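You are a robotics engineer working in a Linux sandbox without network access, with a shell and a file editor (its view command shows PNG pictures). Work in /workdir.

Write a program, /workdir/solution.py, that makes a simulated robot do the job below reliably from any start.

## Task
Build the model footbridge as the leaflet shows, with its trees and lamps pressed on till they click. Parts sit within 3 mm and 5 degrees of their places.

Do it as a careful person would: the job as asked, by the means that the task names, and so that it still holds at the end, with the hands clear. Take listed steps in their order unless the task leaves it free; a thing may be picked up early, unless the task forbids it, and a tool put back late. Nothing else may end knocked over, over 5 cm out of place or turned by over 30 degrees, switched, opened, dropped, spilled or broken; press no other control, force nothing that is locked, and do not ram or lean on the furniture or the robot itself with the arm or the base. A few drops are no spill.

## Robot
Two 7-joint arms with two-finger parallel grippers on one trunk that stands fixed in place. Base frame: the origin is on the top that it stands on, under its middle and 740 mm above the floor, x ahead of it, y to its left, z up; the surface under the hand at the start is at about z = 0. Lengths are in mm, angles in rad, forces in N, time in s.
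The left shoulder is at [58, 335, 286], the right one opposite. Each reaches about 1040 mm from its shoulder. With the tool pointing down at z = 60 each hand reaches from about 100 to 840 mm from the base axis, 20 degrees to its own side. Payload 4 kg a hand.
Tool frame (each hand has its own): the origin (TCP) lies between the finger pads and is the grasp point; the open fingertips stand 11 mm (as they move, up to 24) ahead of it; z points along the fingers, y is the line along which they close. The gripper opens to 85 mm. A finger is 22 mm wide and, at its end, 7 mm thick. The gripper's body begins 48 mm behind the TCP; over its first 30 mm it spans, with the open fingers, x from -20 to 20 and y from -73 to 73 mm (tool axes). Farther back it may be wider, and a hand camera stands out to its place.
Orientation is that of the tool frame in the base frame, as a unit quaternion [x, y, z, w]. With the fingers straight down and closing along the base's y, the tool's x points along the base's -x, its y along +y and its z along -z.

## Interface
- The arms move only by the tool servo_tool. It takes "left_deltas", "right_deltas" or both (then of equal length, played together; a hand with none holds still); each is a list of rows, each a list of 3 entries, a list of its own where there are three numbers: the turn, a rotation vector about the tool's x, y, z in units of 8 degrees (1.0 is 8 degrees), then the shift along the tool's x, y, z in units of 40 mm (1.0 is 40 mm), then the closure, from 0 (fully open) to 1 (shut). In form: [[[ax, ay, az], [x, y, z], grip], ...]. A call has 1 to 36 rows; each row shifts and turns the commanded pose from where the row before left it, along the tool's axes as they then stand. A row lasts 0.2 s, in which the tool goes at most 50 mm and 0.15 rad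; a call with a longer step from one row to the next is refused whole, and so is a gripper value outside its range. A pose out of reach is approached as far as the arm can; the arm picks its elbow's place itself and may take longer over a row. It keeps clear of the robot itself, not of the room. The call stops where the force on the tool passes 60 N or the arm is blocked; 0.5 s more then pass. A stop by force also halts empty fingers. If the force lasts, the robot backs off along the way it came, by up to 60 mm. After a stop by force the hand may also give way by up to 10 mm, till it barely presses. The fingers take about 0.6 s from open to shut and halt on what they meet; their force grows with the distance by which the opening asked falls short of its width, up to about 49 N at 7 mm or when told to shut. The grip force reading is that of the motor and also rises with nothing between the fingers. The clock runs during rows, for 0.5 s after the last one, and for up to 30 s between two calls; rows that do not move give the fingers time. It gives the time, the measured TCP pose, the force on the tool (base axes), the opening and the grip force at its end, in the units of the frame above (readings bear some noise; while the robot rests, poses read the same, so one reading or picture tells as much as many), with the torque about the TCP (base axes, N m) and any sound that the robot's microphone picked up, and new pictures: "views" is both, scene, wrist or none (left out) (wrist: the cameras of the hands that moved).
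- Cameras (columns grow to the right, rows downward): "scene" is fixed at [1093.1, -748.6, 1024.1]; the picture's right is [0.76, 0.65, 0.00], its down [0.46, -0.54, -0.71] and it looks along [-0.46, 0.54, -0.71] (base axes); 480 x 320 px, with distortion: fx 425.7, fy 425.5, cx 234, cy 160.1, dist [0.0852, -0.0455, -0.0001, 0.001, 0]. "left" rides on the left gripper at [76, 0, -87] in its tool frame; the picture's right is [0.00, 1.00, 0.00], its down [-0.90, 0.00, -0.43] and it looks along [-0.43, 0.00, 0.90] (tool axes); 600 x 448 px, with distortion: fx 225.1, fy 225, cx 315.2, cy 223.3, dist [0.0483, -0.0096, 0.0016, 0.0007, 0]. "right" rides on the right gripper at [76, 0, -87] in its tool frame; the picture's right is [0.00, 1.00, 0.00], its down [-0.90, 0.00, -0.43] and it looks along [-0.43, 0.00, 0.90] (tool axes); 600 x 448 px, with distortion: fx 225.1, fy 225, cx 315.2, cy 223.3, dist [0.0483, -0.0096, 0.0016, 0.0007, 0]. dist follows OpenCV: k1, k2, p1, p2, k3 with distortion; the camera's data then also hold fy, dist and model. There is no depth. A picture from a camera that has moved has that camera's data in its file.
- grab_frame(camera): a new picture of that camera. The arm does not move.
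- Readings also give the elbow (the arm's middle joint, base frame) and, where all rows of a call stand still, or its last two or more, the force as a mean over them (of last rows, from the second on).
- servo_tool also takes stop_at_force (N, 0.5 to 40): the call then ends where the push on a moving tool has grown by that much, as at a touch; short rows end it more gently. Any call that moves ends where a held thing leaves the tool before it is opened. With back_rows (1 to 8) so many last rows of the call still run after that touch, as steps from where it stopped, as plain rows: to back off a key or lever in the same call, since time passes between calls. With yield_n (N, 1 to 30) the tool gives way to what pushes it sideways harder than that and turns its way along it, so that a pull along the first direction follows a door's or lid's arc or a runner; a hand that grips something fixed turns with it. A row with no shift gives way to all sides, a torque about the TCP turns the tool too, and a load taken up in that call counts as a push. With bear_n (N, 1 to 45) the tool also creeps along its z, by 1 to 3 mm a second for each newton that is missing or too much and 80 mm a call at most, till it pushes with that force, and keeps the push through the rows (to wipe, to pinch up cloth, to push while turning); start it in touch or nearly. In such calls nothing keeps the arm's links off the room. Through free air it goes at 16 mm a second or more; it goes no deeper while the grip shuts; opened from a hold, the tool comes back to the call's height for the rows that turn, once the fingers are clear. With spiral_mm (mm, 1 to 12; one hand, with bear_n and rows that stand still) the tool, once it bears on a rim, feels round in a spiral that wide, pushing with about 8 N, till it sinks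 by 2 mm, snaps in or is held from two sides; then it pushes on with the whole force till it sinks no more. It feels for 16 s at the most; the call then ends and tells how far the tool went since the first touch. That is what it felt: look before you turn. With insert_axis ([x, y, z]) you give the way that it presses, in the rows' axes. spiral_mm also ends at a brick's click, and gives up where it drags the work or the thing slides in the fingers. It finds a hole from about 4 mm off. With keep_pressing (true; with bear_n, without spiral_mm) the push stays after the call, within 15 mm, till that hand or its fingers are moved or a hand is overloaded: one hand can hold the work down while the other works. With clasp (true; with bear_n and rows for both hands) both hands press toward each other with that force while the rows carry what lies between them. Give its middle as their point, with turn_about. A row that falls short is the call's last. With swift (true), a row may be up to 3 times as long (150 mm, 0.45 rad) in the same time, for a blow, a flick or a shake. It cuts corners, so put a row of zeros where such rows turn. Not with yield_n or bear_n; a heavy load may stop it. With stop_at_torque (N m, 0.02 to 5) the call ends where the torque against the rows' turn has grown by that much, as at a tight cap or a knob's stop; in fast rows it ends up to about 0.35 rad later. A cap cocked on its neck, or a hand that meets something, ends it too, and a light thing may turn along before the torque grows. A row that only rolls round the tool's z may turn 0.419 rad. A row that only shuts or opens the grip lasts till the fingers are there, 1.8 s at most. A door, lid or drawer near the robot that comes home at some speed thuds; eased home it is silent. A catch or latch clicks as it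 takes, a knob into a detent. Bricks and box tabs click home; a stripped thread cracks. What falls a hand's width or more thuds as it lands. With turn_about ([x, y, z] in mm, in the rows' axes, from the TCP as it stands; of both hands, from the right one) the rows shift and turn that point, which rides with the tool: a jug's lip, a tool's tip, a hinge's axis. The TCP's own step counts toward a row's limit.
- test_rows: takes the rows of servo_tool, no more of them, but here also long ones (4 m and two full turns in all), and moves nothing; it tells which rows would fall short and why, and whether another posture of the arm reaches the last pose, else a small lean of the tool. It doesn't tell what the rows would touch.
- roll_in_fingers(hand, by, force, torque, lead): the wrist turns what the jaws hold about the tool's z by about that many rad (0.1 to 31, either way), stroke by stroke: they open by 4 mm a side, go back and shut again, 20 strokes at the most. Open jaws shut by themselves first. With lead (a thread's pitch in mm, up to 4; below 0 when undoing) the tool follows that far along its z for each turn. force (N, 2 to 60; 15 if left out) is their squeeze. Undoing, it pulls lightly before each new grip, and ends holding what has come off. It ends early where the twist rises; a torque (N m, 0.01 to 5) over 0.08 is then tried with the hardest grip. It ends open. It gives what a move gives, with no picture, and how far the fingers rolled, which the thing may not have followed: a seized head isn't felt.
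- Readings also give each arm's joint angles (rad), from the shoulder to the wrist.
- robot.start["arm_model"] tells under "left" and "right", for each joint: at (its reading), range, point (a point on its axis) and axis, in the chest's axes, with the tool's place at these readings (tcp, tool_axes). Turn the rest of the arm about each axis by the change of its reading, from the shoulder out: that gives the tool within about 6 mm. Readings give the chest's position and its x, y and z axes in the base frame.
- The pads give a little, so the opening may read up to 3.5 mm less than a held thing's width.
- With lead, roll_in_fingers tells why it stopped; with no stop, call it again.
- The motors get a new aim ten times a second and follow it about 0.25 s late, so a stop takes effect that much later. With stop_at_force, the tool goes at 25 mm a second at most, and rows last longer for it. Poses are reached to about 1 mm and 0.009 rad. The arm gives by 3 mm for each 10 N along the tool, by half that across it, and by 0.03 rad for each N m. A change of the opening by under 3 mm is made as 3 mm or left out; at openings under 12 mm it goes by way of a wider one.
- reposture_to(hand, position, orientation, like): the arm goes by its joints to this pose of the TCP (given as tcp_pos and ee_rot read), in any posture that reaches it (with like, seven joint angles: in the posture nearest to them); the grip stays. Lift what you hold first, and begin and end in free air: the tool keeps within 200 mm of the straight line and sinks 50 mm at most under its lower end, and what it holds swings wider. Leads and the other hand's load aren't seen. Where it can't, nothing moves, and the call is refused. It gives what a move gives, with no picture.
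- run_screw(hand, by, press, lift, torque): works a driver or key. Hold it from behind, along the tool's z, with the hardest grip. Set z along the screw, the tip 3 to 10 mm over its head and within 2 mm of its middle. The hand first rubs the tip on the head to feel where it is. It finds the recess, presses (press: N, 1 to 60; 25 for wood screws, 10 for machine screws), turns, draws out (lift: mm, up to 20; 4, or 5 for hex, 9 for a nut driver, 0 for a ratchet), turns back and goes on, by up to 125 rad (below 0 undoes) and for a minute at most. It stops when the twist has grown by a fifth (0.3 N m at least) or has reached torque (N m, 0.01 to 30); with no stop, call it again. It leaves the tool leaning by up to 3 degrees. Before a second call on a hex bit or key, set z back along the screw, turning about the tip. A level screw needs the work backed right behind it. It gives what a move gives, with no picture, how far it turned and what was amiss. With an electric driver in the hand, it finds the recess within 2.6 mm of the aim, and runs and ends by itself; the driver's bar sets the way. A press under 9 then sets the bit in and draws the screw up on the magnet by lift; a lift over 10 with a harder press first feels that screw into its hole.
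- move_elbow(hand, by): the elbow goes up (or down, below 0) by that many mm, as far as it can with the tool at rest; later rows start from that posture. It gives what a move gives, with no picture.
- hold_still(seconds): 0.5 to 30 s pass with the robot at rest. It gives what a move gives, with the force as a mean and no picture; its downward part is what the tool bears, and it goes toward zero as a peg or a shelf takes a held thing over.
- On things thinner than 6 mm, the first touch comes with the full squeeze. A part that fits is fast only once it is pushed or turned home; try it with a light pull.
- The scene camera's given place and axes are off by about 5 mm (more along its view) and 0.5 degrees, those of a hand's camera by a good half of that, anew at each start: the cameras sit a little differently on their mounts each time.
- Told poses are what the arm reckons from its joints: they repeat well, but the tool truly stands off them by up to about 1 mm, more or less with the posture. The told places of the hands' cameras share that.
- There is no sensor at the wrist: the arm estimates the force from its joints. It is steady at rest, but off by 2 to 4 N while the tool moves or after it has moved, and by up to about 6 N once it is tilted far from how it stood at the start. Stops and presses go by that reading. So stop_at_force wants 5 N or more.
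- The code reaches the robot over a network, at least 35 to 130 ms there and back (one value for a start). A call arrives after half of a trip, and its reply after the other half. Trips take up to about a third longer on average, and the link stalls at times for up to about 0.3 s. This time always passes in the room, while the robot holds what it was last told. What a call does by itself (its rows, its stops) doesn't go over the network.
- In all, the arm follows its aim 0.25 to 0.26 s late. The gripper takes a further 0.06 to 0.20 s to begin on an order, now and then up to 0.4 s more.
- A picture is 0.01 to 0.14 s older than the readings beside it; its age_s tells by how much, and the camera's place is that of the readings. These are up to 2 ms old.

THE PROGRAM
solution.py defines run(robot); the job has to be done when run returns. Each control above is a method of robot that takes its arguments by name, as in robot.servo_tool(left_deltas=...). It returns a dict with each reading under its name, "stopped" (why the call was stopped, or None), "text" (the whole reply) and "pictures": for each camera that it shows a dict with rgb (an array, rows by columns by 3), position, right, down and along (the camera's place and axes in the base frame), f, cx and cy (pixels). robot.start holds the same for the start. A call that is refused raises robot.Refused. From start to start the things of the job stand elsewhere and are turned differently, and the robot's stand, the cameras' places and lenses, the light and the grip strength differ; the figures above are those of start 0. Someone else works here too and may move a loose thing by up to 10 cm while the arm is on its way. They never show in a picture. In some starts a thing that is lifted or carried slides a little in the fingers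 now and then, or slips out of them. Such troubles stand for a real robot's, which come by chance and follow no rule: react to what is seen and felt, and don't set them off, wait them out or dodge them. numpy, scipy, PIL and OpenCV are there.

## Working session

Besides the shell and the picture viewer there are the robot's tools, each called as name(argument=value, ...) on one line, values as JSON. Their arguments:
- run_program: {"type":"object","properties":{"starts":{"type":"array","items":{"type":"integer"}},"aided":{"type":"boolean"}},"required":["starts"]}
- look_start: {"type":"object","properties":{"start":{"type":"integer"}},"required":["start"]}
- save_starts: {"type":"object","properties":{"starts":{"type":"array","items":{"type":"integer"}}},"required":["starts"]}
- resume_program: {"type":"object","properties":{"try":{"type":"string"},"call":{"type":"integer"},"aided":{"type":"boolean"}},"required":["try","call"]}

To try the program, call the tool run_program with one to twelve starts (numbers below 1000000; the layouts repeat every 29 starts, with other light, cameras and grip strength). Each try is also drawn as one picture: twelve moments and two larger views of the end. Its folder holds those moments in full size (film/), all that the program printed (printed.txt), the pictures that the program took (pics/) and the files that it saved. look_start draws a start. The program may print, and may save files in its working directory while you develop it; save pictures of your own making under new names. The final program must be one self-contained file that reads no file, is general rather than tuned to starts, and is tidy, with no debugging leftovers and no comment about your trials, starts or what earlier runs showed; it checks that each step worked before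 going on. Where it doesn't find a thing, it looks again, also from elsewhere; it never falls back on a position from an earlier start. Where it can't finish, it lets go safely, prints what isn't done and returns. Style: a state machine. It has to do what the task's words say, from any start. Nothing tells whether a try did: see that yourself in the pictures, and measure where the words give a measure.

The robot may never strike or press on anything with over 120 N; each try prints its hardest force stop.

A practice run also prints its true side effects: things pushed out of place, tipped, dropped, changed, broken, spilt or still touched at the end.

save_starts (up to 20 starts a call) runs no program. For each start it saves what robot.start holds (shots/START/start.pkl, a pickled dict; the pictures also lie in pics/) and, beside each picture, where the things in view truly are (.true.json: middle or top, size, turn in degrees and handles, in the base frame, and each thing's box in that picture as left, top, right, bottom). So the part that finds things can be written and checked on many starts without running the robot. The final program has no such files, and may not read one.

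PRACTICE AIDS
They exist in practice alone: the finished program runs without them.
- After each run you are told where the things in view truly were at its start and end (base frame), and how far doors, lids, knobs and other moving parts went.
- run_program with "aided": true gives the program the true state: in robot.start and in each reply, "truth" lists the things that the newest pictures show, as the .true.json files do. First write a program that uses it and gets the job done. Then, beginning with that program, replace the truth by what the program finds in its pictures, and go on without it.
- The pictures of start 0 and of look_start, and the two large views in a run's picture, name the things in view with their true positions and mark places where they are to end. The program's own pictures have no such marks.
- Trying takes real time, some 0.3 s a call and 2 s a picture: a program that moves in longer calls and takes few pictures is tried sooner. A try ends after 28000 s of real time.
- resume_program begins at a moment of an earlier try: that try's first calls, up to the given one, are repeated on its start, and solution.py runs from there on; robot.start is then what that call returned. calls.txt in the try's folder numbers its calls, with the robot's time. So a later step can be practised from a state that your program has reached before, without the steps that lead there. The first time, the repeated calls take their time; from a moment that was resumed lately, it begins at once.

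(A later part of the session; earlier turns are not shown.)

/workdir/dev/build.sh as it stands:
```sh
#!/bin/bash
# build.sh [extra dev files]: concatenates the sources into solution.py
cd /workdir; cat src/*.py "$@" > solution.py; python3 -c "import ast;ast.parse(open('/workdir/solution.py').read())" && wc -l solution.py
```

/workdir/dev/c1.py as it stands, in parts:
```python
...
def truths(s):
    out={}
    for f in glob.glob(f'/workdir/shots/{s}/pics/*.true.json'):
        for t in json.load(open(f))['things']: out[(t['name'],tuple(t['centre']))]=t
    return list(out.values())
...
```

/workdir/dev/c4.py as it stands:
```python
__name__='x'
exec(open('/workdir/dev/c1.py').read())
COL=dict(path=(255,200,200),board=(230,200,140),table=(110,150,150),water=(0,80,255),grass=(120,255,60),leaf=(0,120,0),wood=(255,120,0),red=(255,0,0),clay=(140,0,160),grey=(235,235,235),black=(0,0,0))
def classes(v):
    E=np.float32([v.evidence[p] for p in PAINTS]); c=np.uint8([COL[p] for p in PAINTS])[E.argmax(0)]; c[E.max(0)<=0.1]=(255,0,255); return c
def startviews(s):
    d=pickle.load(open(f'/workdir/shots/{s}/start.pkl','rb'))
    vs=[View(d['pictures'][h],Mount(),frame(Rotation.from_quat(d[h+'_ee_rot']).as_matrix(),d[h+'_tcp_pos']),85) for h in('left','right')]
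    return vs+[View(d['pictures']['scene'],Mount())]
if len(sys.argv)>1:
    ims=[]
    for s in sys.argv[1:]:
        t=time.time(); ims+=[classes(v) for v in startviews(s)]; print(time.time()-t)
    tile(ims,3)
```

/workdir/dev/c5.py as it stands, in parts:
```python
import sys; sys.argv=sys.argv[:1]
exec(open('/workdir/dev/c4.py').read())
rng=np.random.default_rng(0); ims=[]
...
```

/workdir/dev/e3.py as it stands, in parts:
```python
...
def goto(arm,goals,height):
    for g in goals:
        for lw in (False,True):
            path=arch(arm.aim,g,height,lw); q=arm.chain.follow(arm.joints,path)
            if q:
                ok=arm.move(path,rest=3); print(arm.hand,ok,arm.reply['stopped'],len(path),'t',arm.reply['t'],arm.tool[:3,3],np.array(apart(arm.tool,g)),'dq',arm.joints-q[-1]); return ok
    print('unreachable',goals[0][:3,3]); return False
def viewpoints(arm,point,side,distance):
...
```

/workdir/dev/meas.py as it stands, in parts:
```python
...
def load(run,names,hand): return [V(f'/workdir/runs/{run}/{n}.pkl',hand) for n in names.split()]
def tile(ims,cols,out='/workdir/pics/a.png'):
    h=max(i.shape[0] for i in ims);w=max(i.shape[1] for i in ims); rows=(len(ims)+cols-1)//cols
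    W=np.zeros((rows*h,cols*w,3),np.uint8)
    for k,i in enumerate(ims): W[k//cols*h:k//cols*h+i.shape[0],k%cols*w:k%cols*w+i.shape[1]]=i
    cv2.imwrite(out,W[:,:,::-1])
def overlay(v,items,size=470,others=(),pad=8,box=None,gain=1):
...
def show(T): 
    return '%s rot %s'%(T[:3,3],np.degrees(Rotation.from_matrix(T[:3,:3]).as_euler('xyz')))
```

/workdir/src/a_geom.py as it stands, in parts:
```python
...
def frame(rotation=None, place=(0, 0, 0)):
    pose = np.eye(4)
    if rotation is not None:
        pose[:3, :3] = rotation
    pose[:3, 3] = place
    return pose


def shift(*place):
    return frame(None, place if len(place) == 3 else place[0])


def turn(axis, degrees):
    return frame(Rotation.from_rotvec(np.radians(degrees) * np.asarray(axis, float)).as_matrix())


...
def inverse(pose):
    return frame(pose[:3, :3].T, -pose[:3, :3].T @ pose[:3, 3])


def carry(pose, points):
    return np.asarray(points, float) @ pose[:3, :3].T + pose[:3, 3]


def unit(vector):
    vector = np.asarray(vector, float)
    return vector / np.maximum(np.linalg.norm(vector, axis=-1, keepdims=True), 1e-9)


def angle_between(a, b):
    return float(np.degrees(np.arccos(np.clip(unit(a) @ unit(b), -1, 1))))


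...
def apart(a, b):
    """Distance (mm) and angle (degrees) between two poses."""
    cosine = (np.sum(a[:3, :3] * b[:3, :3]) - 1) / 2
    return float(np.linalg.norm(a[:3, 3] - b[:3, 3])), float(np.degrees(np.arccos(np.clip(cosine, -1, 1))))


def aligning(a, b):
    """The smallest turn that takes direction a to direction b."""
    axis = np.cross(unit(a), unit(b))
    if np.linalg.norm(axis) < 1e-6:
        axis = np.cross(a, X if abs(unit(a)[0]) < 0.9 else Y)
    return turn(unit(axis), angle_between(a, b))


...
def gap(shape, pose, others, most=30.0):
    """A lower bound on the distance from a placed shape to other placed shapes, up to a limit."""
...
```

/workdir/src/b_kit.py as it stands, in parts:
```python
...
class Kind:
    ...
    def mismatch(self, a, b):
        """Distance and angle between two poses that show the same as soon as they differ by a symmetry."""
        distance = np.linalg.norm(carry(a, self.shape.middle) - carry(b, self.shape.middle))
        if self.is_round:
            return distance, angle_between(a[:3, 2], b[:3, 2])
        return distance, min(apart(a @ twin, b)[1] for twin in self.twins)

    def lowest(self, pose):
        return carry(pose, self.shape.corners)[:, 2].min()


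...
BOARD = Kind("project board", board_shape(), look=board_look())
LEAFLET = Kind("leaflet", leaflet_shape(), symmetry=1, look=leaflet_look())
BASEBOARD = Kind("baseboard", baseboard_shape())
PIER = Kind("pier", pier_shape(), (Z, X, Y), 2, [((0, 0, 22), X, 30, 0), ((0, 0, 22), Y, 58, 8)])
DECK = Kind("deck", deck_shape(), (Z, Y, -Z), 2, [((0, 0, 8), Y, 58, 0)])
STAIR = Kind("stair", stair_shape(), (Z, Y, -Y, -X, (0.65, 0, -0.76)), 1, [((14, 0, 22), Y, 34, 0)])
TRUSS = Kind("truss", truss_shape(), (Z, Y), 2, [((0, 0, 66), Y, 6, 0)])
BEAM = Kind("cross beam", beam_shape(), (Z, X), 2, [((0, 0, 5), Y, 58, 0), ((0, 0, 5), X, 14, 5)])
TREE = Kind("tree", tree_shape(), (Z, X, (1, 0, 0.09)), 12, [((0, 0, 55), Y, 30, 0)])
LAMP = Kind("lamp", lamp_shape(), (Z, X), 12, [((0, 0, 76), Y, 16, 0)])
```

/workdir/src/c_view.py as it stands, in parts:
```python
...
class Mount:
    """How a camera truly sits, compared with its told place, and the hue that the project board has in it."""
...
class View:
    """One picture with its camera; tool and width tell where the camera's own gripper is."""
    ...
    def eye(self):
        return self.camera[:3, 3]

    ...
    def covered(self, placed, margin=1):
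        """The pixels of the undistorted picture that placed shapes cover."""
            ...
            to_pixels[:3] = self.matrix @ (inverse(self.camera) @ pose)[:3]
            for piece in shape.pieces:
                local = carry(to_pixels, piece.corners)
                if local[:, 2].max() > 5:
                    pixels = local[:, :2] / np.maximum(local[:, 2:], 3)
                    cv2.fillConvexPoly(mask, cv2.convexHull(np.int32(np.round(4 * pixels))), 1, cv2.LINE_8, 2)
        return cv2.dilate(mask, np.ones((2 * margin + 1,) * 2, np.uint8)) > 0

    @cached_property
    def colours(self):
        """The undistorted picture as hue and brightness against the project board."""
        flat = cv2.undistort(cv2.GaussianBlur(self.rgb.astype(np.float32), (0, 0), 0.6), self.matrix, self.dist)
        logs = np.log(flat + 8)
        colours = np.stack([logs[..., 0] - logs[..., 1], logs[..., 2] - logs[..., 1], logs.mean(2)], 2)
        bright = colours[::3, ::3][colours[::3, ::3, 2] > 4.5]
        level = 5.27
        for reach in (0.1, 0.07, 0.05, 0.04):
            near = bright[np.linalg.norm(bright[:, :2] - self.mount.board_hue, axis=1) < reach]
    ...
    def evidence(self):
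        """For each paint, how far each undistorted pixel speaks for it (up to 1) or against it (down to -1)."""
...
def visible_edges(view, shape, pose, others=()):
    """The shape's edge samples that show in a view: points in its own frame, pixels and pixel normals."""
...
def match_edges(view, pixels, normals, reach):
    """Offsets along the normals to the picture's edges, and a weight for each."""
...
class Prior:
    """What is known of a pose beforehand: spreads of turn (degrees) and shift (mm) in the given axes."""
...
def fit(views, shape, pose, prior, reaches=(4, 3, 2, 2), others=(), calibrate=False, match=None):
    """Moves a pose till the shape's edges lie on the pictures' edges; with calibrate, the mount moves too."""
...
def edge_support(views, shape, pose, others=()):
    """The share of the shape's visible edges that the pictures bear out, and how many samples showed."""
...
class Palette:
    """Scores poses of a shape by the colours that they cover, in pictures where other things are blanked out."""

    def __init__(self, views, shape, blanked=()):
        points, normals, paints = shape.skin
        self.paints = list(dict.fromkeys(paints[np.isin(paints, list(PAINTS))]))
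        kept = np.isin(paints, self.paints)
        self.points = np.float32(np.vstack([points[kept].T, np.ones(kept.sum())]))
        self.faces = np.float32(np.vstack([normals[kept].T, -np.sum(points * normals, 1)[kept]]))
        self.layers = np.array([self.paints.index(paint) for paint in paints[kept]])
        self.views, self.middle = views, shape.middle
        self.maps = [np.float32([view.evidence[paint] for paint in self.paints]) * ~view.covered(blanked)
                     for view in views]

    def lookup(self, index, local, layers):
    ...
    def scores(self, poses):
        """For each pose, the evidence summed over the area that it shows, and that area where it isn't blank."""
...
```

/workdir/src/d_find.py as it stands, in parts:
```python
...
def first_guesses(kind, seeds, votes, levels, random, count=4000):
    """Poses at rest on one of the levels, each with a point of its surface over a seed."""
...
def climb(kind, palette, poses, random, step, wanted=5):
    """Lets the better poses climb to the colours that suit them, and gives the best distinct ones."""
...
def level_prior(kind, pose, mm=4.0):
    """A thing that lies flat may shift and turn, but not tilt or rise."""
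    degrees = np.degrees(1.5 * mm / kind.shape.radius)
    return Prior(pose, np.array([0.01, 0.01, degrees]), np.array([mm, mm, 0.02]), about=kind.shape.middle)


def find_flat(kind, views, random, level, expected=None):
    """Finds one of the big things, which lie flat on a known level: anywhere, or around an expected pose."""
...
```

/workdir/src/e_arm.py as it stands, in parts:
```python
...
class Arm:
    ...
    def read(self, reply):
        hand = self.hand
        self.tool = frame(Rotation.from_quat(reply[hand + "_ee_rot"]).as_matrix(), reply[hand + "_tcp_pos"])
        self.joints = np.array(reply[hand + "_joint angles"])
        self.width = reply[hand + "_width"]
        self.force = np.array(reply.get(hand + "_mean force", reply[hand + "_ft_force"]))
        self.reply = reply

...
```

run_program(starts=[0,11,17])

```text
start 0: the program ran to its end; ended at 55 s after 35 calls; force stops 0; side effects: none; picture: runs/005_start0/film.png
truly, at the start (base frame, mm): bridge baseboard middle [455.0, -70.0, 25.0], turned 90.0 degrees; bridge deck middle [610.0, -70.0, 20.0], turned 90.0 degrees; bridge pier middle [506.0, 213.0, 36.0], turned -174.0 degrees; bridge stair middle [311.0, 221.0, 17.0], turned 60.0 degrees; bridge truss middle [505.0, -380.0, 55.0], turned -180.0 degrees; bridge pier middle [519.0, 297.0, 36.0], turned 95.0 degrees; bridge stair middle [399.0, 366.0, 31.0], turned 45.0 degrees; bridge truss middle [505.0, -435.0, 55.0], turned -180.0 degrees; cross beam middle [673.0, -346.0, 17.0], turned -24.0 degrees; cross beam middle [405.0, -334.0, 17.0], turned 140.0 degrees; cross beam middle [531.0, -298.0, 17.0], turned 94.0 degrees; model street lamp middle [625.0, 105.0, 54.0], turned 90.0 degrees; model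 tree middle [459.0, 194.0, 27.0], turned 166.0 degrees; model street lamp middle [625.0, 160.0, 54.0], turned 90.0 degrees; model tree middle [550.0, 354.0, 17.0], turned 95.0 degrees; bridge leaflet middle [242.0, -61.0, 133.0], turned 89.0 degrees
truly, at the end (base frame, mm): bridge baseboard middle [455.0, -70.0, 25.0], turned 90.0 degrees; bridge deck middle [610.0, -70.0, 20.0], turned 90.0 degrees; bridge pier middle [506.0, 213.0, 36.0], turned -174.0 degrees; bridge stair middle [311.0, 221.0, 17.0], turned 60.0 degrees; bridge truss middle [505.0, -380.0, 55.0], turned -180.0 degrees; bridge pier middle [519.0, 297.0, 36.0], turned 95.0 degrees; bridge stair middle [399.0, 366.0, 31.0], turned 45.0 degrees; bridge truss middle [505.0, -435.0, 55.0], turned -180.0 degrees; cross beam middle [673.0, -346.0, 17.0], turned -24.0 degrees; cross beam middle [405.0, -334.0, 17.0], turned 140.0 degrees; cross beam middle [531.0, -298.0, 17.0], turned 94.0 degrees; model street lamp middle [625.0, 105.0, 54.0], turned 90.0 degrees; model tree middle [459.0, 194.0, 27.0], turned 166.0 degrees; model street lamp middle [625.0, 160.0, 54.0], turned 90.0 degrees; model tree middle [550.0, 354.0, 17.0], turned 95.0 degrees; orange t-shirt middle [180.0, -544.0, 39.0], its own corners (two of the hem, then the upper outer ends) [[185.0, -463.0, 6.0], [203.0, -539.0, 5.0], [82.0, -560.0, 5.0], [253.0, -483.0, 7.0]], the middle of its top edge [127.0, -636.0, 6.0], 17% lying open
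left True None 11 t 3.9 [330.1 450.1 319.6] [0.42 0.27] dq [ 0.04  0.    0.04  0.   -0.   -0.    0.  ]
right True None 5 t 6.1 [ 463.2 -106.5  147.7] [0.31 0.01] dq [-0.01  0.   -0.02  0.    0.01 -0.   -0.01]
unreachable [ 443.2  -396.54  203.  ]
right True None 12 t 9.8 [ 503.5 -456.5  203.3] [0.42 0.32] dq [-0. -0. -0.  0. -0. -0. -0.]
right True None 3 t 11.7 [ 503.  -346.2  203.5] [0.63 0.16] dq [ 0.01 -0.    0.02  0.   -0.01  0.    0.01]
right True None 7 t 14.4 [ 453.3 -126.5  147.9] [0.19 0.16] dq [-0.02  0.   -0.03 -0.    0.01 -0.   -0.01]
right True None 13 t 18.2 [ 453.6 -136.6  148. ] [0.45 0.01] dq [ 0.02  0.    0.02 -0.   -0.01  0.    0.01]
right True None 3 t 20.1 [ 433.5 -216.5  203.1] [0.35 0.12] dq [-0.01 -0.   -0.01 -0.    0.01 -0.   -0.01]
right True None 6 t 22.6 [ 583.5 -407.1  203.3] [0.72 0.16] dq [ 0.    0.    0.01  0.   -0.   -0.    0.  ]
right True None 13 t 26.4 [ 330.2 -449.8  320.6] [0.66 0.16] dq [-0.02 -0.   -0.02 -0.   -0.    0.    0.  ]
left True None 13 t 30.2 [462.8 -26.8 148.4] [0.58 0.32] dq [ 0.   -0.    0.01 -0.   -0.01  0.    0.  ]
left True None 8 t 33.1 [442.6 263.3 203.6] [0.78 0.19] dq [-0.01  0.   -0.01  0.    0.    0.   -0.01]
left True None 11 t 36.6 [503.1 403.1 203.5] [0.62 0.37] dq [ 0.   -0.    0.   -0.   -0.01  0.    0.01]
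left True None 3 t 38.4 [502.7 283.1 203.9] [1.04 0.37] dq [ 0.   -0.    0.   -0.   -0.01  0.    0.01]
left True None 3 t 40.3 [502.7 153.1 203.6] [0.81 0.37] dq [ 0.   -0.    0.    0.   -0.01 -0.    0.01]
left True None 5 t 42.6 [452.4  -6.7 148.7] [1.02 0.21] dq [-0.01  0.   -0.02 -0.    0.01  0.   -0.  ]
left True None 13 t 46.5 [452.7   3.4 148.8] [0.91 0.27] dq [ 0.01 -0.    0.01 -0.   -0.01  0.    0.01]
left True None 3 t 48.3 [432.5  83.4 203.5] [0.79 0.27] dq [ 0.   -0.    0.   -0.   -0.    0.    0.01]
left True None 6 t 50.8 [583.1 273.5 203.5] [0.5  0.27] dq [-0.01  0.   -0.02 -0.    0.01  0.01 -0.01]
left True None 13 t 54.8 [329.5 450.  321.2] [1.3  0.16] dq [ 0.04 -0.    0.04 -0.    0.    0.01 -0.  ]

start 11: the program ran to its end; ended at 70 s after 36 calls; force stops 0; side effects: none; picture: runs/005_start11/film.png
truly, at the start (base frame, mm): bridge baseboard middle [371.0, -11.0, 25.0], turned 135.0 degrees; bridge deck middle [481.0, 99.0, 20.0], turned 135.0 degrees; bridge pier middle [233.0, 226.0, 36.0], turned 135.0 degrees; bridge stair middle [115.0, 79.0, 32.0], turned 51.0 degrees; bridge truss middle [626.0, -194.0, 55.0], turned -135.0 degrees; bridge pier middle [157.0, 296.0, 36.0], turned -113.0 degrees; bridge stair middle [1.0, 230.0, 30.0], turned -91.0 degrees; bridge truss middle [665.0, -233.0, 55.0], turned -135.0 degrees; cross beam middle [654.0, 6.0, 17.0], turned 58.0 degrees; cross beam middle [704.0, -55.0, 17.0], turned 43.0 degrees; cross beam middle [498.0, -235.0, 17.0], turned -128.0 degrees; model street lamp middle [368.0, 233.0, 54.0], turned 135.0 degrees; model tree middle [314.0, 350.0, 27.0], turned -122.0 degrees; model street lamp middle [329.0, 272.0, 54.0], turned 135.0 degrees; model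 tree middle [201.0, 348.0, 27.0], turned -85.0 degrees; bridge project board middle [421.0, 39.0, 11.0], turned 135.0 degrees
truly, at the end (base frame, mm): bridge baseboard middle [371.0, -11.0, 25.0], turned 135.0 degrees; bridge deck middle [481.0, 99.0, 20.0], turned 135.0 degrees; bridge pier middle [233.0, 226.0, 36.0], turned 135.0 degrees; bridge stair middle [115.0, 79.0, 32.0], turned 51.0 degrees; bridge truss middle [626.0, -194.0, 55.0], turned -135.0 degrees; bridge pier middle [157.0, 296.0, 36.0], turned -113.0 degrees; bridge stair middle [1.0, 230.0, 30.0], turned -91.0 degrees; bridge truss middle [665.0, -233.0, 55.0], turned -135.0 degrees; cross beam middle [654.0, 6.0, 17.0], turned 58.0 degrees; cross beam middle [704.0, -55.0, 17.0], turned 43.0 degrees; cross beam middle [498.0, -235.0, 17.0], turned -128.0 degrees; model street lamp middle [368.0, 233.0, 54.0], turned 135.0 degrees; model tree middle [314.0, 350.0, 27.0], turned -122.0 degrees; model street lamp middle [329.0, 272.0, 54.0], turned 135.0 degrees; model tree middle [201.0, 348.0, 27.0], turned -85.0 degrees; orange t-shirt middle [512.0, -540.0, 39.0], its own corners (two of the hem, then the upper outer ends) [[458.0, -480.0, 6.0], [525.0, -521.0, 5.0], [454.0, -621.0, 5.0], [521.0, -446.0, 7.0]], the middle of its top edge [540.0, -642.0, 6.0], 17% lying open
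left True None 33 t 8.3 [329.7 450.2 320.2] [0.41 0.18] dq [-0.09  0.01 -0.09 -0.   -0.01  0.    0.01]
right True None 39 t 18.0 [408.1 -35.5 146.7] [1.38 0.11] dq [-0.    0.    0.    0.   -0.01  0.    0.  ]
right True None 8 t 20.8 [ 599.  -255.3  202.1] [1.05 0.11] dq [-0.01 -0.   -0.01 -0.    0.01 -0.   -0.  ]
right True None 33 t 28.6 [ 683.4 -254.7  202. ] [1.36 0.24] dq [ 0.   -0.   -0.    0.01  0.   -0.01 -0.  ]
right True None 3 t 30.4 [ 606.1 -176.8  202.4] [0.81 0.13] dq [ 0.01 -0.    0.02  0.   -0.01 -0.01  0.01]
right True None 7 t 33.0 [415.2 -56.5 147.7] [0.7  0.13] dq [-0.    0.   -0.01  0.    0.01 -0.   -0.01]
right True None 13 t 36.9 [422.4 -63.9 147.1] [0.95 0.23] dq [ 0.01  0.    0.01  0.   -0.02 -0.    0.01]
right True None 3 t 38.7 [ 464.5 -133.9  202.2] [1.33 0.23] dq [-0.01 -0.   -0.02  0.    0.01 -0.   -0.01]
right True None 6 t 41.2 [ 705.5 -162.6  202.1] [0.99 0.23] dq [-0.01  0.   -0.02 -0.    0.01 -0.   -0.  ]
right True None 13 t 45.2 [ 329.6 -449.5  318.7] [1.45 0.16] dq [-0.02 -0.   -0.02  0.01  0.   -0.   -0.  ]
left True None 11 t 48.6 [352.3  20.3 148.2] [0.64 0.28] dq [ 0.05 -0.    0.07  0.   -0.04 -0.    0.04]
left True None 8 t 51.4 [132.7 211.5 202. ] [1.01 0.25] dq [ 0.01 -0.    0.01  0.    0.   -0.01 -0.01]
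unreachable [ 75.93 352.93 203.  ]
left True None 14 t 55.4 [210.6 234.1 192.5] [0.45 0.42] dq [-0.02 -0.   -0.03  0.    0.   -0.   -0.01]
left True None 3 t 57.2 [252.6 175.5 202.5] [0.9  0.31] dq [-0.01 -0.   -0.01  0.    0.   -0.01 -0.01]
left True None 5 t 59.5 [330.8  27.7 147.6] [0.44 0.26] dq [ 0.02 -0.    0.03  0.   -0.01 -0.    0.01]
left True None 13 t 63.3 [324.1  34.9 148.4] [0.68 0.11] dq [-0. -0.  0.  0.  0. -0.  0.]
left True None 3 t 65.1 [253.4  77.2 203.2] [0.61 0.11] dq [-0.02 -0.   -0.02  0.    0.   -0.   -0.01]
left True None 6 t 67.5 [224.1 316.8 202.7] [0.95 0.11] dq [ 0.02 -0.01  0.01  0.    0.01  0.   -0.02]
left True None 8 t 70.3 [329.3 450.2 319.7] [0.79 0.38] dq [ 0.   -0.01 -0.01  0.01  0.01  0.01 -0.02]

start 17: the program ran to its end; ended at 58 s after 37 calls; force stops 0; side effects: none; picture: runs/005_start17/film.png
truly, at the start (base frame, mm): bridge baseboard middle [459.0, -164.0, 25.0], turned 90.0 degrees; bridge deck middle [614.0, -165.0, 20.0], turned 90.0 degrees; bridge pier middle [529.0, 101.0, 36.0], turned 90.0 degrees; bridge stair middle [545.0, 277.0, 17.0], turned -4.0 degrees; bridge truss middle [508.0, -474.0, 55.0], turned 180.0 degrees; bridge pier middle [555.0, 162.0, 36.0], turned -173.0 degrees; bridge stair middle [416.0, 223.0, 38.0], turned -60.0 degrees; bridge truss middle [508.0, -529.0, 55.0], turned 180.0 degrees; cross beam middle [670.0, -460.0, 17.0], turned 178.0 degrees; cross beam middle [572.0, -327.0, 17.0], turned 116.0 degrees; cross beam middle [608.0, -425.0, 17.0], turned 90.0 degrees; model street lamp middle [629.0, 10.0, 54.0], turned 90.0 degrees; model tree middle [447.0, 136.0, 27.0], turned 62.0 degrees; model street lamp middle [629.0, 65.0, 54.0], turned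 90.0 degrees; model tree middle [345.0, 99.0, 18.0], turned -160.0 degrees; bridge project board middle [529.0, -164.0, 11.0], turned 90.0 degrees
truly, at the end (base frame, mm): bridge baseboard middle [459.0, -164.0, 25.0], turned 90.0 degrees; bridge deck middle [614.0, -165.0, 20.0], turned 90.0 degrees; bridge pier middle [529.0, 101.0, 36.0], turned 90.0 degrees; bridge stair middle [545.0, 277.0, 17.0], turned -4.0 degrees; bridge truss middle [508.0, -474.0, 55.0], turned 180.0 degrees; bridge pier middle [555.0, 162.0, 36.0], turned -173.0 degrees; bridge stair middle [416.0, 223.0, 38.0], turned -60.0 degrees; bridge truss middle [508.0, -529.0, 55.0], turned 180.0 degrees; cross beam middle [670.0, -460.0, 17.0], turned 178.0 degrees; cross beam middle [572.0, -327.0, 17.0], turned 116.0 degrees; cross beam middle [608.0, -425.0, 17.0], turned 90.0 degrees; model street lamp middle [629.0, 10.0, 54.0], turned 90.0 degrees; model tree middle [447.0, 136.0, 27.0], turned 62.0 degrees; model street lamp middle [629.0, 65.0, 54.0], turned 90.0 degrees; model tree middle [345.0, 99.0, 18.0], turned -160.0 degrees; bridge leaflet middle [233.0, -187.0, 133.0], turned 93.0 degrees
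left True None 11 t 4.0 [330.7 450.  319.3] [0.99 0.18] dq [ 0.01  0.    0.    0.   -0.   -0.    0.  ]
right True None 4 t 6.0 [ 467.3 -206.6  148.4] [0.94 0.12] dq [ 0. -0.  0. -0. -0.  0.  0.]
right True None 8 t 8.8 [ 446.9 -496.1  203.4] [0.48 0.12] dq [-0.01  0.02 -0.04 -0.    0.03  0.02 -0.03]
right True None 11 t 12.3 [ 506.5 -556.1  203.7] [0.77 0.35] dq [ 0.01 -0.    0.01 -0.   -0.01  0.    0.01]
right True None 3 t 14.2 [ 506.9 -446.1  204.2] [1.22 0.35] dq [-0.    0.   -0.01 -0.    0.01  0.01 -0.  ]
right True None 7 t 16.9 [ 457.6 -225.7  148.7] [0.73 0.22] dq [ 0.    0.   -0.   -0.    0.    0.01  0.  ]
right True None 13 t 20.8 [ 457.2 -235.5  148.4] [0.73 0.32] dq [-0.   -0.   -0.    0.   -0.   -0.    0.01]
right True None 3 t 22.7 [ 437.4 -316.2  203.4] [0.56 0.32] dq [ 0.01 -0.    0.01  0.   -0.01 -0.    0.01]
right True None 6 t 25.2 [ 587.2 -506.6  204. ] [1.1  0.32] dq [-0.01  0.   -0.01 -0.    0.    0.    0.  ]
right True None 13 t 29.1 [ 329.8 -449.9  320.7] [0.73 0.3 ] dq [ 0.06 -0.    0.06 -0.    0.    0.01  0.  ]
left True None 15 t 33.3 [ 468.  -126.5  147.5] [0.79 0.27] dq [ 0.   -0.    0.01  0.   -0.   -0.01  0.  ]
left True None 8 t 36.2 [448.1 163.  203. ] [1.34 0.07] dq [ 0.01 -0.    0.01  0.   -0.01 -0.    0.  ]
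left True None 11 t 39.7 [509.4 303.3 202.1] [1.16 0.14] dq [-0.01  0.01 -0.01 -0.    0.01  0.   -0.01]
left True None 3 t 41.6 [508.7 183.5 202.5] [0.71 0.14] dq [-0.    0.   -0.01  0.    0.   -0.   -0.  ]
left True None 3 t 43.5 [508.3  53.3 202.6] [0.82 0.14] dq [-0.    0.   -0.01 -0.    0.    0.   -0.  ]
left True None 5 t 45.8 [ 457.6 -106.6  148.3] [0.9  0.14] dq [ 0.01 -0.    0.02 -0.   -0.02 -0.    0.01]
left True None 13 t 49.7 [457.5 -96.1 147.3] [0.93 0.3 ] dq [-0.   -0.   -0.01  0.    0.01 -0.01 -0.01]
left True None 3 t 51.6 [437.8 -16.  203. ] [0.52 0.3 ] dq [ 0.   -0.   -0.    0.    0.   -0.01 -0.  ]
left True None 6 t 54.1 [589.1 173.3 203. ] [0.57 0.3 ] dq [ 0.01 -0.    0.01  0.   -0.01 -0.    0.01]
left True None 13 t 58.1 [330.4 449.7 320.7] [0.86 0.2 ] dq [-0.  0. -0. -0. -0.  0.  0.]
```

```bash
cd /workdir && cat >> src/d_find.py <<'E'


def settle(kind, views, pose, levels, others=()):
    """Fits a pose to the edges; where the thing proves to rest flat on a level, it is fitted as resting there."""
    middle = kind.shape.middle
    pose = fit(views, kind.shape, pose, Prior(pose, 4, 3, about=middle), (4, 3, 2), others)
    for rest in kind.rests:
        up = pose[:3, :3] @ rest[2, :3]
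        if kind.is_round and abs(rest[2, 2]) < 0.5:
            up = rest[2, 2] * pose[:3, 2] + np.sqrt(1 - rest[2, 2] ** 2) * unit(Z - pose[2, 2] * pose[:3, 2])
        flat = shift(carry(pose, middle)) @ aligning(up, Z) @ frame(pose[:3, :3]) @ shift(-middle)
        rise = min((level - kind.lowest(flat) for level in levels), key=abs)
        if apart(flat, pose)[1] < min(5, 150 / kind.shape.radius + 1) and abs(rise) < 2.5:
            flat = shift(rise * Z) @ flat
            return fit(views, kind.shape, flat, level_prior(kind, flat, 2), (2, 2), others)
    return fit(views, kind.shape, pose, Prior(pose, 3, 2, about=middle), (2, 2), others)


def find_part(kind, views, random, levels, known, blanked):
    """The pose that best bears out a part of this kind, and how well; known things hide it and leave it no room."""
    palette = Palette(views, kind.shape, blanked)
    seeds, votes = palette.seeds(max(levels) + np.ptp(kind.shape.corners[:, 2]), random)
    if len(seeds) == 0:
        return None, 0
    poses = climb(kind, palette, first_guesses(kind, seeds, votes, levels, random), random, 4 + 0.1 * kind.shape.radius)
    results = []
    for pose in poses:
        pose = settle(kind, views, pose, levels, known)
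        total, shown = palette.scores(pose[None])
        results.append((pose, total[0], shown[0], *edge_support(views, kind.shape, pose, known), gap(kind.shape, pose, known)))
    return results
E
python3 - <<'E'
s=open('/workdir/src/c_view.py').read()
s=s.replace('''shape, blanked=()):
        points''','''shape, blanks=None):
        points''').replace('''        self.maps = [np.float32([view.evidence[paint] for paint in self.paints]) * ~view.covered(blanked)
                     for view in views]
''','''        self.maps = [np.float32([view.evidence[paint] for paint in self.paints]) for view in views]
        for maps, blank in zip(self.maps, blanks or ()):
            maps[:, blank] = 0
''')
s=s.replace('''    @cached_property
    def colours(self)''','''    def outside(self, pose, x0, x1, y0, y1):
        """The pixels of the undistorted picture that miss a rectangle in the x-y plane of a pose."""
        to_plane = np.linalg.inv(self.matrix @ (inverse(self.camera) @ pose)[:3, [0, 1, 3]])
        columns, rows = np.arange(self.size[0]), np.arange(self.size[1])[:, None]
        x, y, w = (a * columns + (b * rows + c) for a, b, c in to_plane)
        return (x < x0 * w) | (x > x1 * w) | (y < y0 * w) | (y > y1 * w)

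    @cached_property
    def colours(self)''')
open('/workdir/src/c_view.py','w').write(s)
E
cat > dev/s1.py <<'E'
import sys; ARGS=sys.argv[1:]; sys.argv=sys.argv[:1]
exec(open('/workdir/dev/c4.py').read())
def survey(d):
    M={'left':Mount(),'right':Mount()}; vs=[]
    for i,e in enumerate(pickle.load(open(d+'/survey.pkl','rb'))):
        v=View(e['pic'],M[e['hand']],e['tool'],e['width']); v.hand=e['hand']; v.name='%s%d'%(v.hand[0],i); vs.append(v)
    return vs,M
NAME={'pier':PIER,'deck':DECK,'stair':STAIR,'truss':TRUSS,'beam':BEAM,'tree':TREE,'lamp':LAMP}
def truth_near(T,name,p):
    c=[t for t in T if name in t['name'].replace('street','')]; t=min(c,key=lambda t:np.linalg.norm(np.array(t['centre'])-p)); return t
if __name__=='x' and ARGS:
  for d in ARGS:
    s=int(d.split('start')[1]); T=truths(s); vs,M=survey(d); rng=np.random.default_rng(0); t0=time.time()
    B=find_flat(BASEBOARD,vs,rng,14)
    for h in('right','left'):
        own=[v for v in vs if v.hand==h]
        res=[]
        for tw in BASEBOARD.twins if h=='right' else [np.eye(4)]:
            M[h].error=np.eye(4)
            P=fit(own,BASEBOARD.shape,B@tw,level_prior(BASEBOARD,B@tw),(10,6,4,3,2,2),calibrate=True); res.append((edge_support(own,BASEBOARD.shape,P)[0],P,M[h].error))
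        sup,B,M[h].error=max(res,key=lambda r:r[0]); print(h,show(B),np.round([r[0] for r in res],2),'mount',show(M[h].error))
    U=B if B[:2,1]@B[:2,3]<0 else B@turn(Z,180)
    BD=find_flat(BOARD,vs,rng,0,U@shift(0,-70,0)); BD=fit(vs,BOARD.shape,BD,level_prior(BOARD,BD),(8,5,3,2))
    LF=find_flat(LEAFLET,vs,rng,0,BD@shift(0,190,0)@turn(Z,-90)); LF=fit(vs,LEAFLET.shape,LF,level_prior(LEAFLET,LF),(8,5,3,2))
    print('board',show(BD),'leaflet',show(LF@shift(-96,0,0)),'%.1fs'%(time.time()-t0))
    known=[(LEAFLET.shape,LF)]; vs=vs[2:]
    blanks=[v.outside(BD@shift(0,0,-12),-480,620,-200,400)|v.covered(known) for v in vs]
    for name,n in (('deck',1),('truss',2),('pier',2),('stair',2),('tree',2),('beam',3),('lamp',2)):
        k=NAME[name]
        for i in range(n+1):
            t0=time.time(); R=find_part(k,vs,rng,[0,12,12,12],known,blanks)
            if R[0] is None: print(name,'none'); continue
            R.sort(key=lambda r:-r[1]*r[3]); P=R[0][0]; m=carry(P,k.shape.middle); t=truth_near(T,name,m)
            print(name,'EXTRA' if i==n else '','%.1fs'%(time.time()-t0),'err',m-t['centre'],'tilt %.0f/%d'%(angle_between(P[:3,2],Z),t['tilt']),' '.join('[%.2f %.2f %.2f %d g%.0f d%.0f/%.0f]'%(r[1],r[1]/r[2],r[3],r[4],r[5],*k.mismatch(r[0],P)) for r in R[:3]))
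            if i<n: known.append((k.shape,P)); blanks=[b|v.covered(known[-1:],2) for b,v in zip(blanks,vs)]
    A=[v for v in vs]
    tile([overlay(v,known[1:],450,box=(300,224,300)) for v in vs][:16],4)
E
python3 dev/s1.py runs/005_start0
```

```text
right [455.38 -69.6   28.  ] rot [-0.   -0.   90.07] [0.76 0.58] mount [-0.31 -1.06 -1.34] rot [-0.18 -0.37 -0.01]
left [456.16 -70.13  28.  ] rot [-0.   -0.   90.02] [0.76] mount [ 1.47  2.44 -8.52] rot [-0.04  0.02 -0.01]
board [525.94 -70.05  12.03] rot [-0.   -0.01 89.97] leaflet [237.47 -67.02   0.03] rot [ 0.01 -0.   -0.54] 5.4s
deck  0.9s err [ 1.2   0.3  -0.47] tilt 0/0 [1.84 0.88 0.73 7283 g30 d0/0] [1.82 0.87 0.57 3774 g30 d5/178]
deck EXTRA 1.2s err [-314.75  196.92   23.21] tilt 92/0 [0.13 0.18 0.25 1518 g-58 d0/0] [0.17 0.24 0.16 3068 g-60 d16/172] [0.10 0.11 0.17 2958 g-27 d35/94]
truss  2.1s err [ 0.87  0.14 -0.48] tilt 0/0 [0.86 0.68 0.45 5779 g30 d0/0] [0.73 0.77 0.51 5015 g30 d55/0] [0.70 0.61 0.29 5975 g30 d30/4]
truss  0.7s err [ 0.77  0.11 -0.49] tilt 0/0 [0.58 0.81 0.54 4600 g30 d0/0]
truss EXTRA 1.8s err [-226.58 -133.44    6.94] tilt 7/0 [0.03 0.24 0.15 2221 g30 d0/0] [0.03 0.16 0.14 2956 g30 d73/19] [0.03 0.59 0.18 1634 g30 d50/30]
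pier  0.7s err [1.11 0.29 0.01] tilt 0/0 [1.22 0.69 0.57 2762 g30 d0/0] [1.11 0.75 0.57 2492 g30 d85/89]
pier  1.1s err [1.15 0.07 0.01] tilt 0/0 [1.06 0.76 0.58 2441 g30 d0/0] [1.06 0.76 0.58 2442 g30 d0/0] [1.03 0.68 0.31 2528 g26 d9/90]
pier EXTRA 1.0s err [  4.4  249.67 -11.7 ] tilt 24/0 [0.31 0.89 0.15 1580 g30 d0/0] [0.32 0.77 0.15 1503 g30 d81/9] [0.31 0.83 0.15 1524 g30 d61/21]
stair  1.3s err [ 0.9  -0.18  0.01] tilt 90/90 [1.56 0.84 0.78 2154 g30 d0/0] [1.30 0.74 0.50 1987 g30 d6/180] [1.38 0.73 0.33 2789 g30 d12/90]
stair  1.2s err [ 1.01 -0.15  0.01] tilt 23/23 [1.29 0.90 0.69 2841 g30 d0/0] [1.31 0.89 0.59 2850 g30 d2/5] [1.16 0.81 0.27 1946 g30 d8/74]
stair EXTRA 1.0s err [-115.33 -697.19   19.7 ] tilt 122/90 [0.27 0.64 0.18 563 g30 d0/0] [0.26 0.59 0.15 634 g30 d11/40] [0.25 0.62 0.15 710 g30 d8/144]
tree  0.6s err [ 1.42 -0.09  0.13] tilt 90/90 [1.49 0.78 0.76 2001 g19 d0/0]
tree  0.5s err [0.67 0.47 0.52] tilt 99/99 [0.91 0.80 0.78 1212 g0 d0/0]
tree none
beam  0.9s err [-39.95 835.42 -13.47] tilt 124/0 [1.06 0.86 0.28 1064 g30 d0/0] [1.04 0.84 0.25 1061 g30 d16/111] [0.97 0.78 0.26 1100 g30 d46/101]
beam  1.0s err [ 0.54  0.27 -0.06] tilt 2/0 [0.96 0.49 0.82 1920 g17 d0/0] [0.96 0.44 0.55 2096 g30 d131/84] [0.99 0.77 0.26 1100 g7 d884/55]
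beam  1.0s err [ 0.57 -0.7   2.19] tilt 132/0 [1.33 0.67 0.51 2032 g30 d0/0] [1.36 0.69 0.48 1946 g30 d1/175] [1.04 0.77 0.30 1055 g7 d838/6]
beam EXTRA 0.8s err [ 30.35 835.64 -14.87] tilt 42/0 [0.97 0.73 0.33 914 g12 d0/0] [0.97 0.74 0.30 977 g9 d3/2] [0.98 0.77 0.26 986 g12 d141/142]
lamp  0.5s err [1.15 0.01 0.01] tilt 0/0 [0.20 0.24 0.81 1125 g30 d0/0]
lamp  0.4s err [1.09 0.04 0.  ] tilt 0/0 [0.14 0.28 0.80 565 g28 d0/0]
lamp EXTRA 0.7s err [-444.04   -1.05  -12.  ] tilt 0/0 [0.09 0.90 0.36 30 g7 d0/0] [0.09 0.83 0.32 88 g8 d8/8] [0.08 0.85 0.32 55 g-13 d13/21]
```

```bash
cd /workdir && sed -i "s/; print(arm.hand,ok.*; return ok/; return ok/; s/    print('unreachable',goals\[0\]\[:3,3\]); return False/    return False/" dev/e3.py && dev/build.sh dev/e3.py && cat > dev/s2.py <<'E'
import sys; A2=sys.argv[1:]; sys.argv=sys.argv[:1]
exec(open('/workdir/dev/s1.py').read())
def rms(vs,shape,P):
    r=[];ww=[]
    for v in vs:
        p,u,n=visible_edges(v,shape,P)
        if len(p): o,w=match_edges(v,u,n,2); r.append(o);ww.append(w)
    r=np.concatenate(r);w=np.concatenate(ww); return np.sum(w*np.exp(-.5*(r/.3)**2))/w.sum()
for d in A2:
    vs,M=survey(d); rng=np.random.default_rng(0); B=find_flat(BASEBOARD,vs,rng,14)
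    for h in('right','left'):
        own=[v for v in vs if v.hand==h]; res=[]
        for tw in BASEBOARD.twins:
            M[h].error=np.eye(4)
            P=fit(own,BASEBOARD.shape,B@tw,level_prior(BASEBOARD,B@tw),(10,6,4,3,2,2),calibrate=True); res.append((edge_support(own,BASEBOARD.shape,P)[0],P,M[h].error))
        sup,P,E=max(res,key=lambda r:r[0]); f0=own[0].focal.copy(); c0=own[0].centre.copy(); out=[]
        for sc in(.98,.99,.995,1,1.005,1.01,1.02):
            for v in own: v.focal=f0*sc
            M[h].error=E; Q=fit(own,BASEBOARD.shape,P,level_prior(BASEBOARD,P),(3,2,2,2),calibrate=True); out.append('%.3f(%.1f)'%(rms(own,BASEBOARD.shape,Q),M[h].error[2,3]))
        for v in own: v.focal=f0
        M[h].error=E
        print(d[-7:],h,P[:3,3],' '.join(out))
        print('   per view',[ (fit([v],BASEBOARD.shape,P,Prior(P,.3,2),(2,2))[:3,3]-P[:3,3]).round(1).tolist() for v in own if len(visible_edges(v,BASEBOARD.shape,P)[0])>500])
E
python3 dev/s2.py runs/005_start0 runs/005_start11 runs/005_start17
```

```text
1037 solution.py
_start0 right [455.38 -69.6   28.  ] 0.527(3.1) 0.589(0.9) 0.609(-0.2) 0.610(-1.3) 0.598(-2.4) 0.580(-3.5) 0.545(-5.6)
   per view [[0.3, -0.1, -0.5], [-0.1, 0.1, 0.1], [0.1, -0.2, -0.2], [-0.0, -0.2, 0.1], [-0.0, 0.1, -0.2], [-0.0, 0.6, -0.4]]
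_start0 left [456.16 -70.13  28.  ] 0.498(-3.9) 0.555(-6.1) 0.589(-7.3) 0.615(-8.5) 0.621(-9.7) 0.614(-10.9) 0.565(-13.3)
   per view [[0.3, -0.8, -0.7], [0.0, 0.2, -0.2], [-0.0, -0.5, -0.5], [-0.1, -0.0, -0.2], [-0.1, 0.2, 0.2], [0.3, 0.0, -0.2]]
start11 right [370.8  -10.52  28.  ] 0.538(7.5) 0.595(5.4) 0.616(4.3) 0.627(3.3) 0.628(2.1) 0.619(1.0) 0.562(-1.2)
   per view [[0.2, -0.2, -0.4], [0.1, -0.1, 0.0], [0.1, 0.1, -0.1], [-0.1, 0.0, 0.0], [-0.1, -0.0, -0.0]]
start11 left [370.81  -9.69  28.  ] 0.495(2.7) 0.551(0.9) 0.591(-0.2) 0.618(-1.3) 0.614(-2.5) 0.594(-3.7) 0.573(-5.9)
   per view [[-0.1, -0.1, 0.0], [-0.1, 0.3, -0.2], [0.2, -0.4, -0.1], [-0.0, 0.0, -0.2], [-0.2, 0.0, 0.2], [0.1, -0.0, 0.1]]
start17 right [ 458.49 -164.21   28.  ] 0.552(-0.9) 0.603(-3.2) 0.621(-4.3) 0.635(-5.4) 0.629(-6.6) 0.614(-7.8) 0.553(-10.1)
   per view [[0.1, -0.1, -0.2], [0.1, -0.0, -0.1], [0.0, -0.1, -0.1], [0.0, 0.0, 0.2], [-0.1, -0.1, -0.2], [1.1, -0.5, 0.6]]
start17 left [ 457.11 -164.09   28.  ] 0.524(2.1) 0.572(-0.0) 0.591(-1.1) 0.601(-2.2) 0.603(-3.3) 0.590(-4.4) 0.545(-6.6)
   per view [[0.3, -1.0, -1.1], [0.0, 0.3, -0.1], [-0.1, -0.4, 0.2], [0.0, -0.0, -0.2], [0.0, 0.1, 0.0], [-0.3, 0.1, -0.2]]
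```

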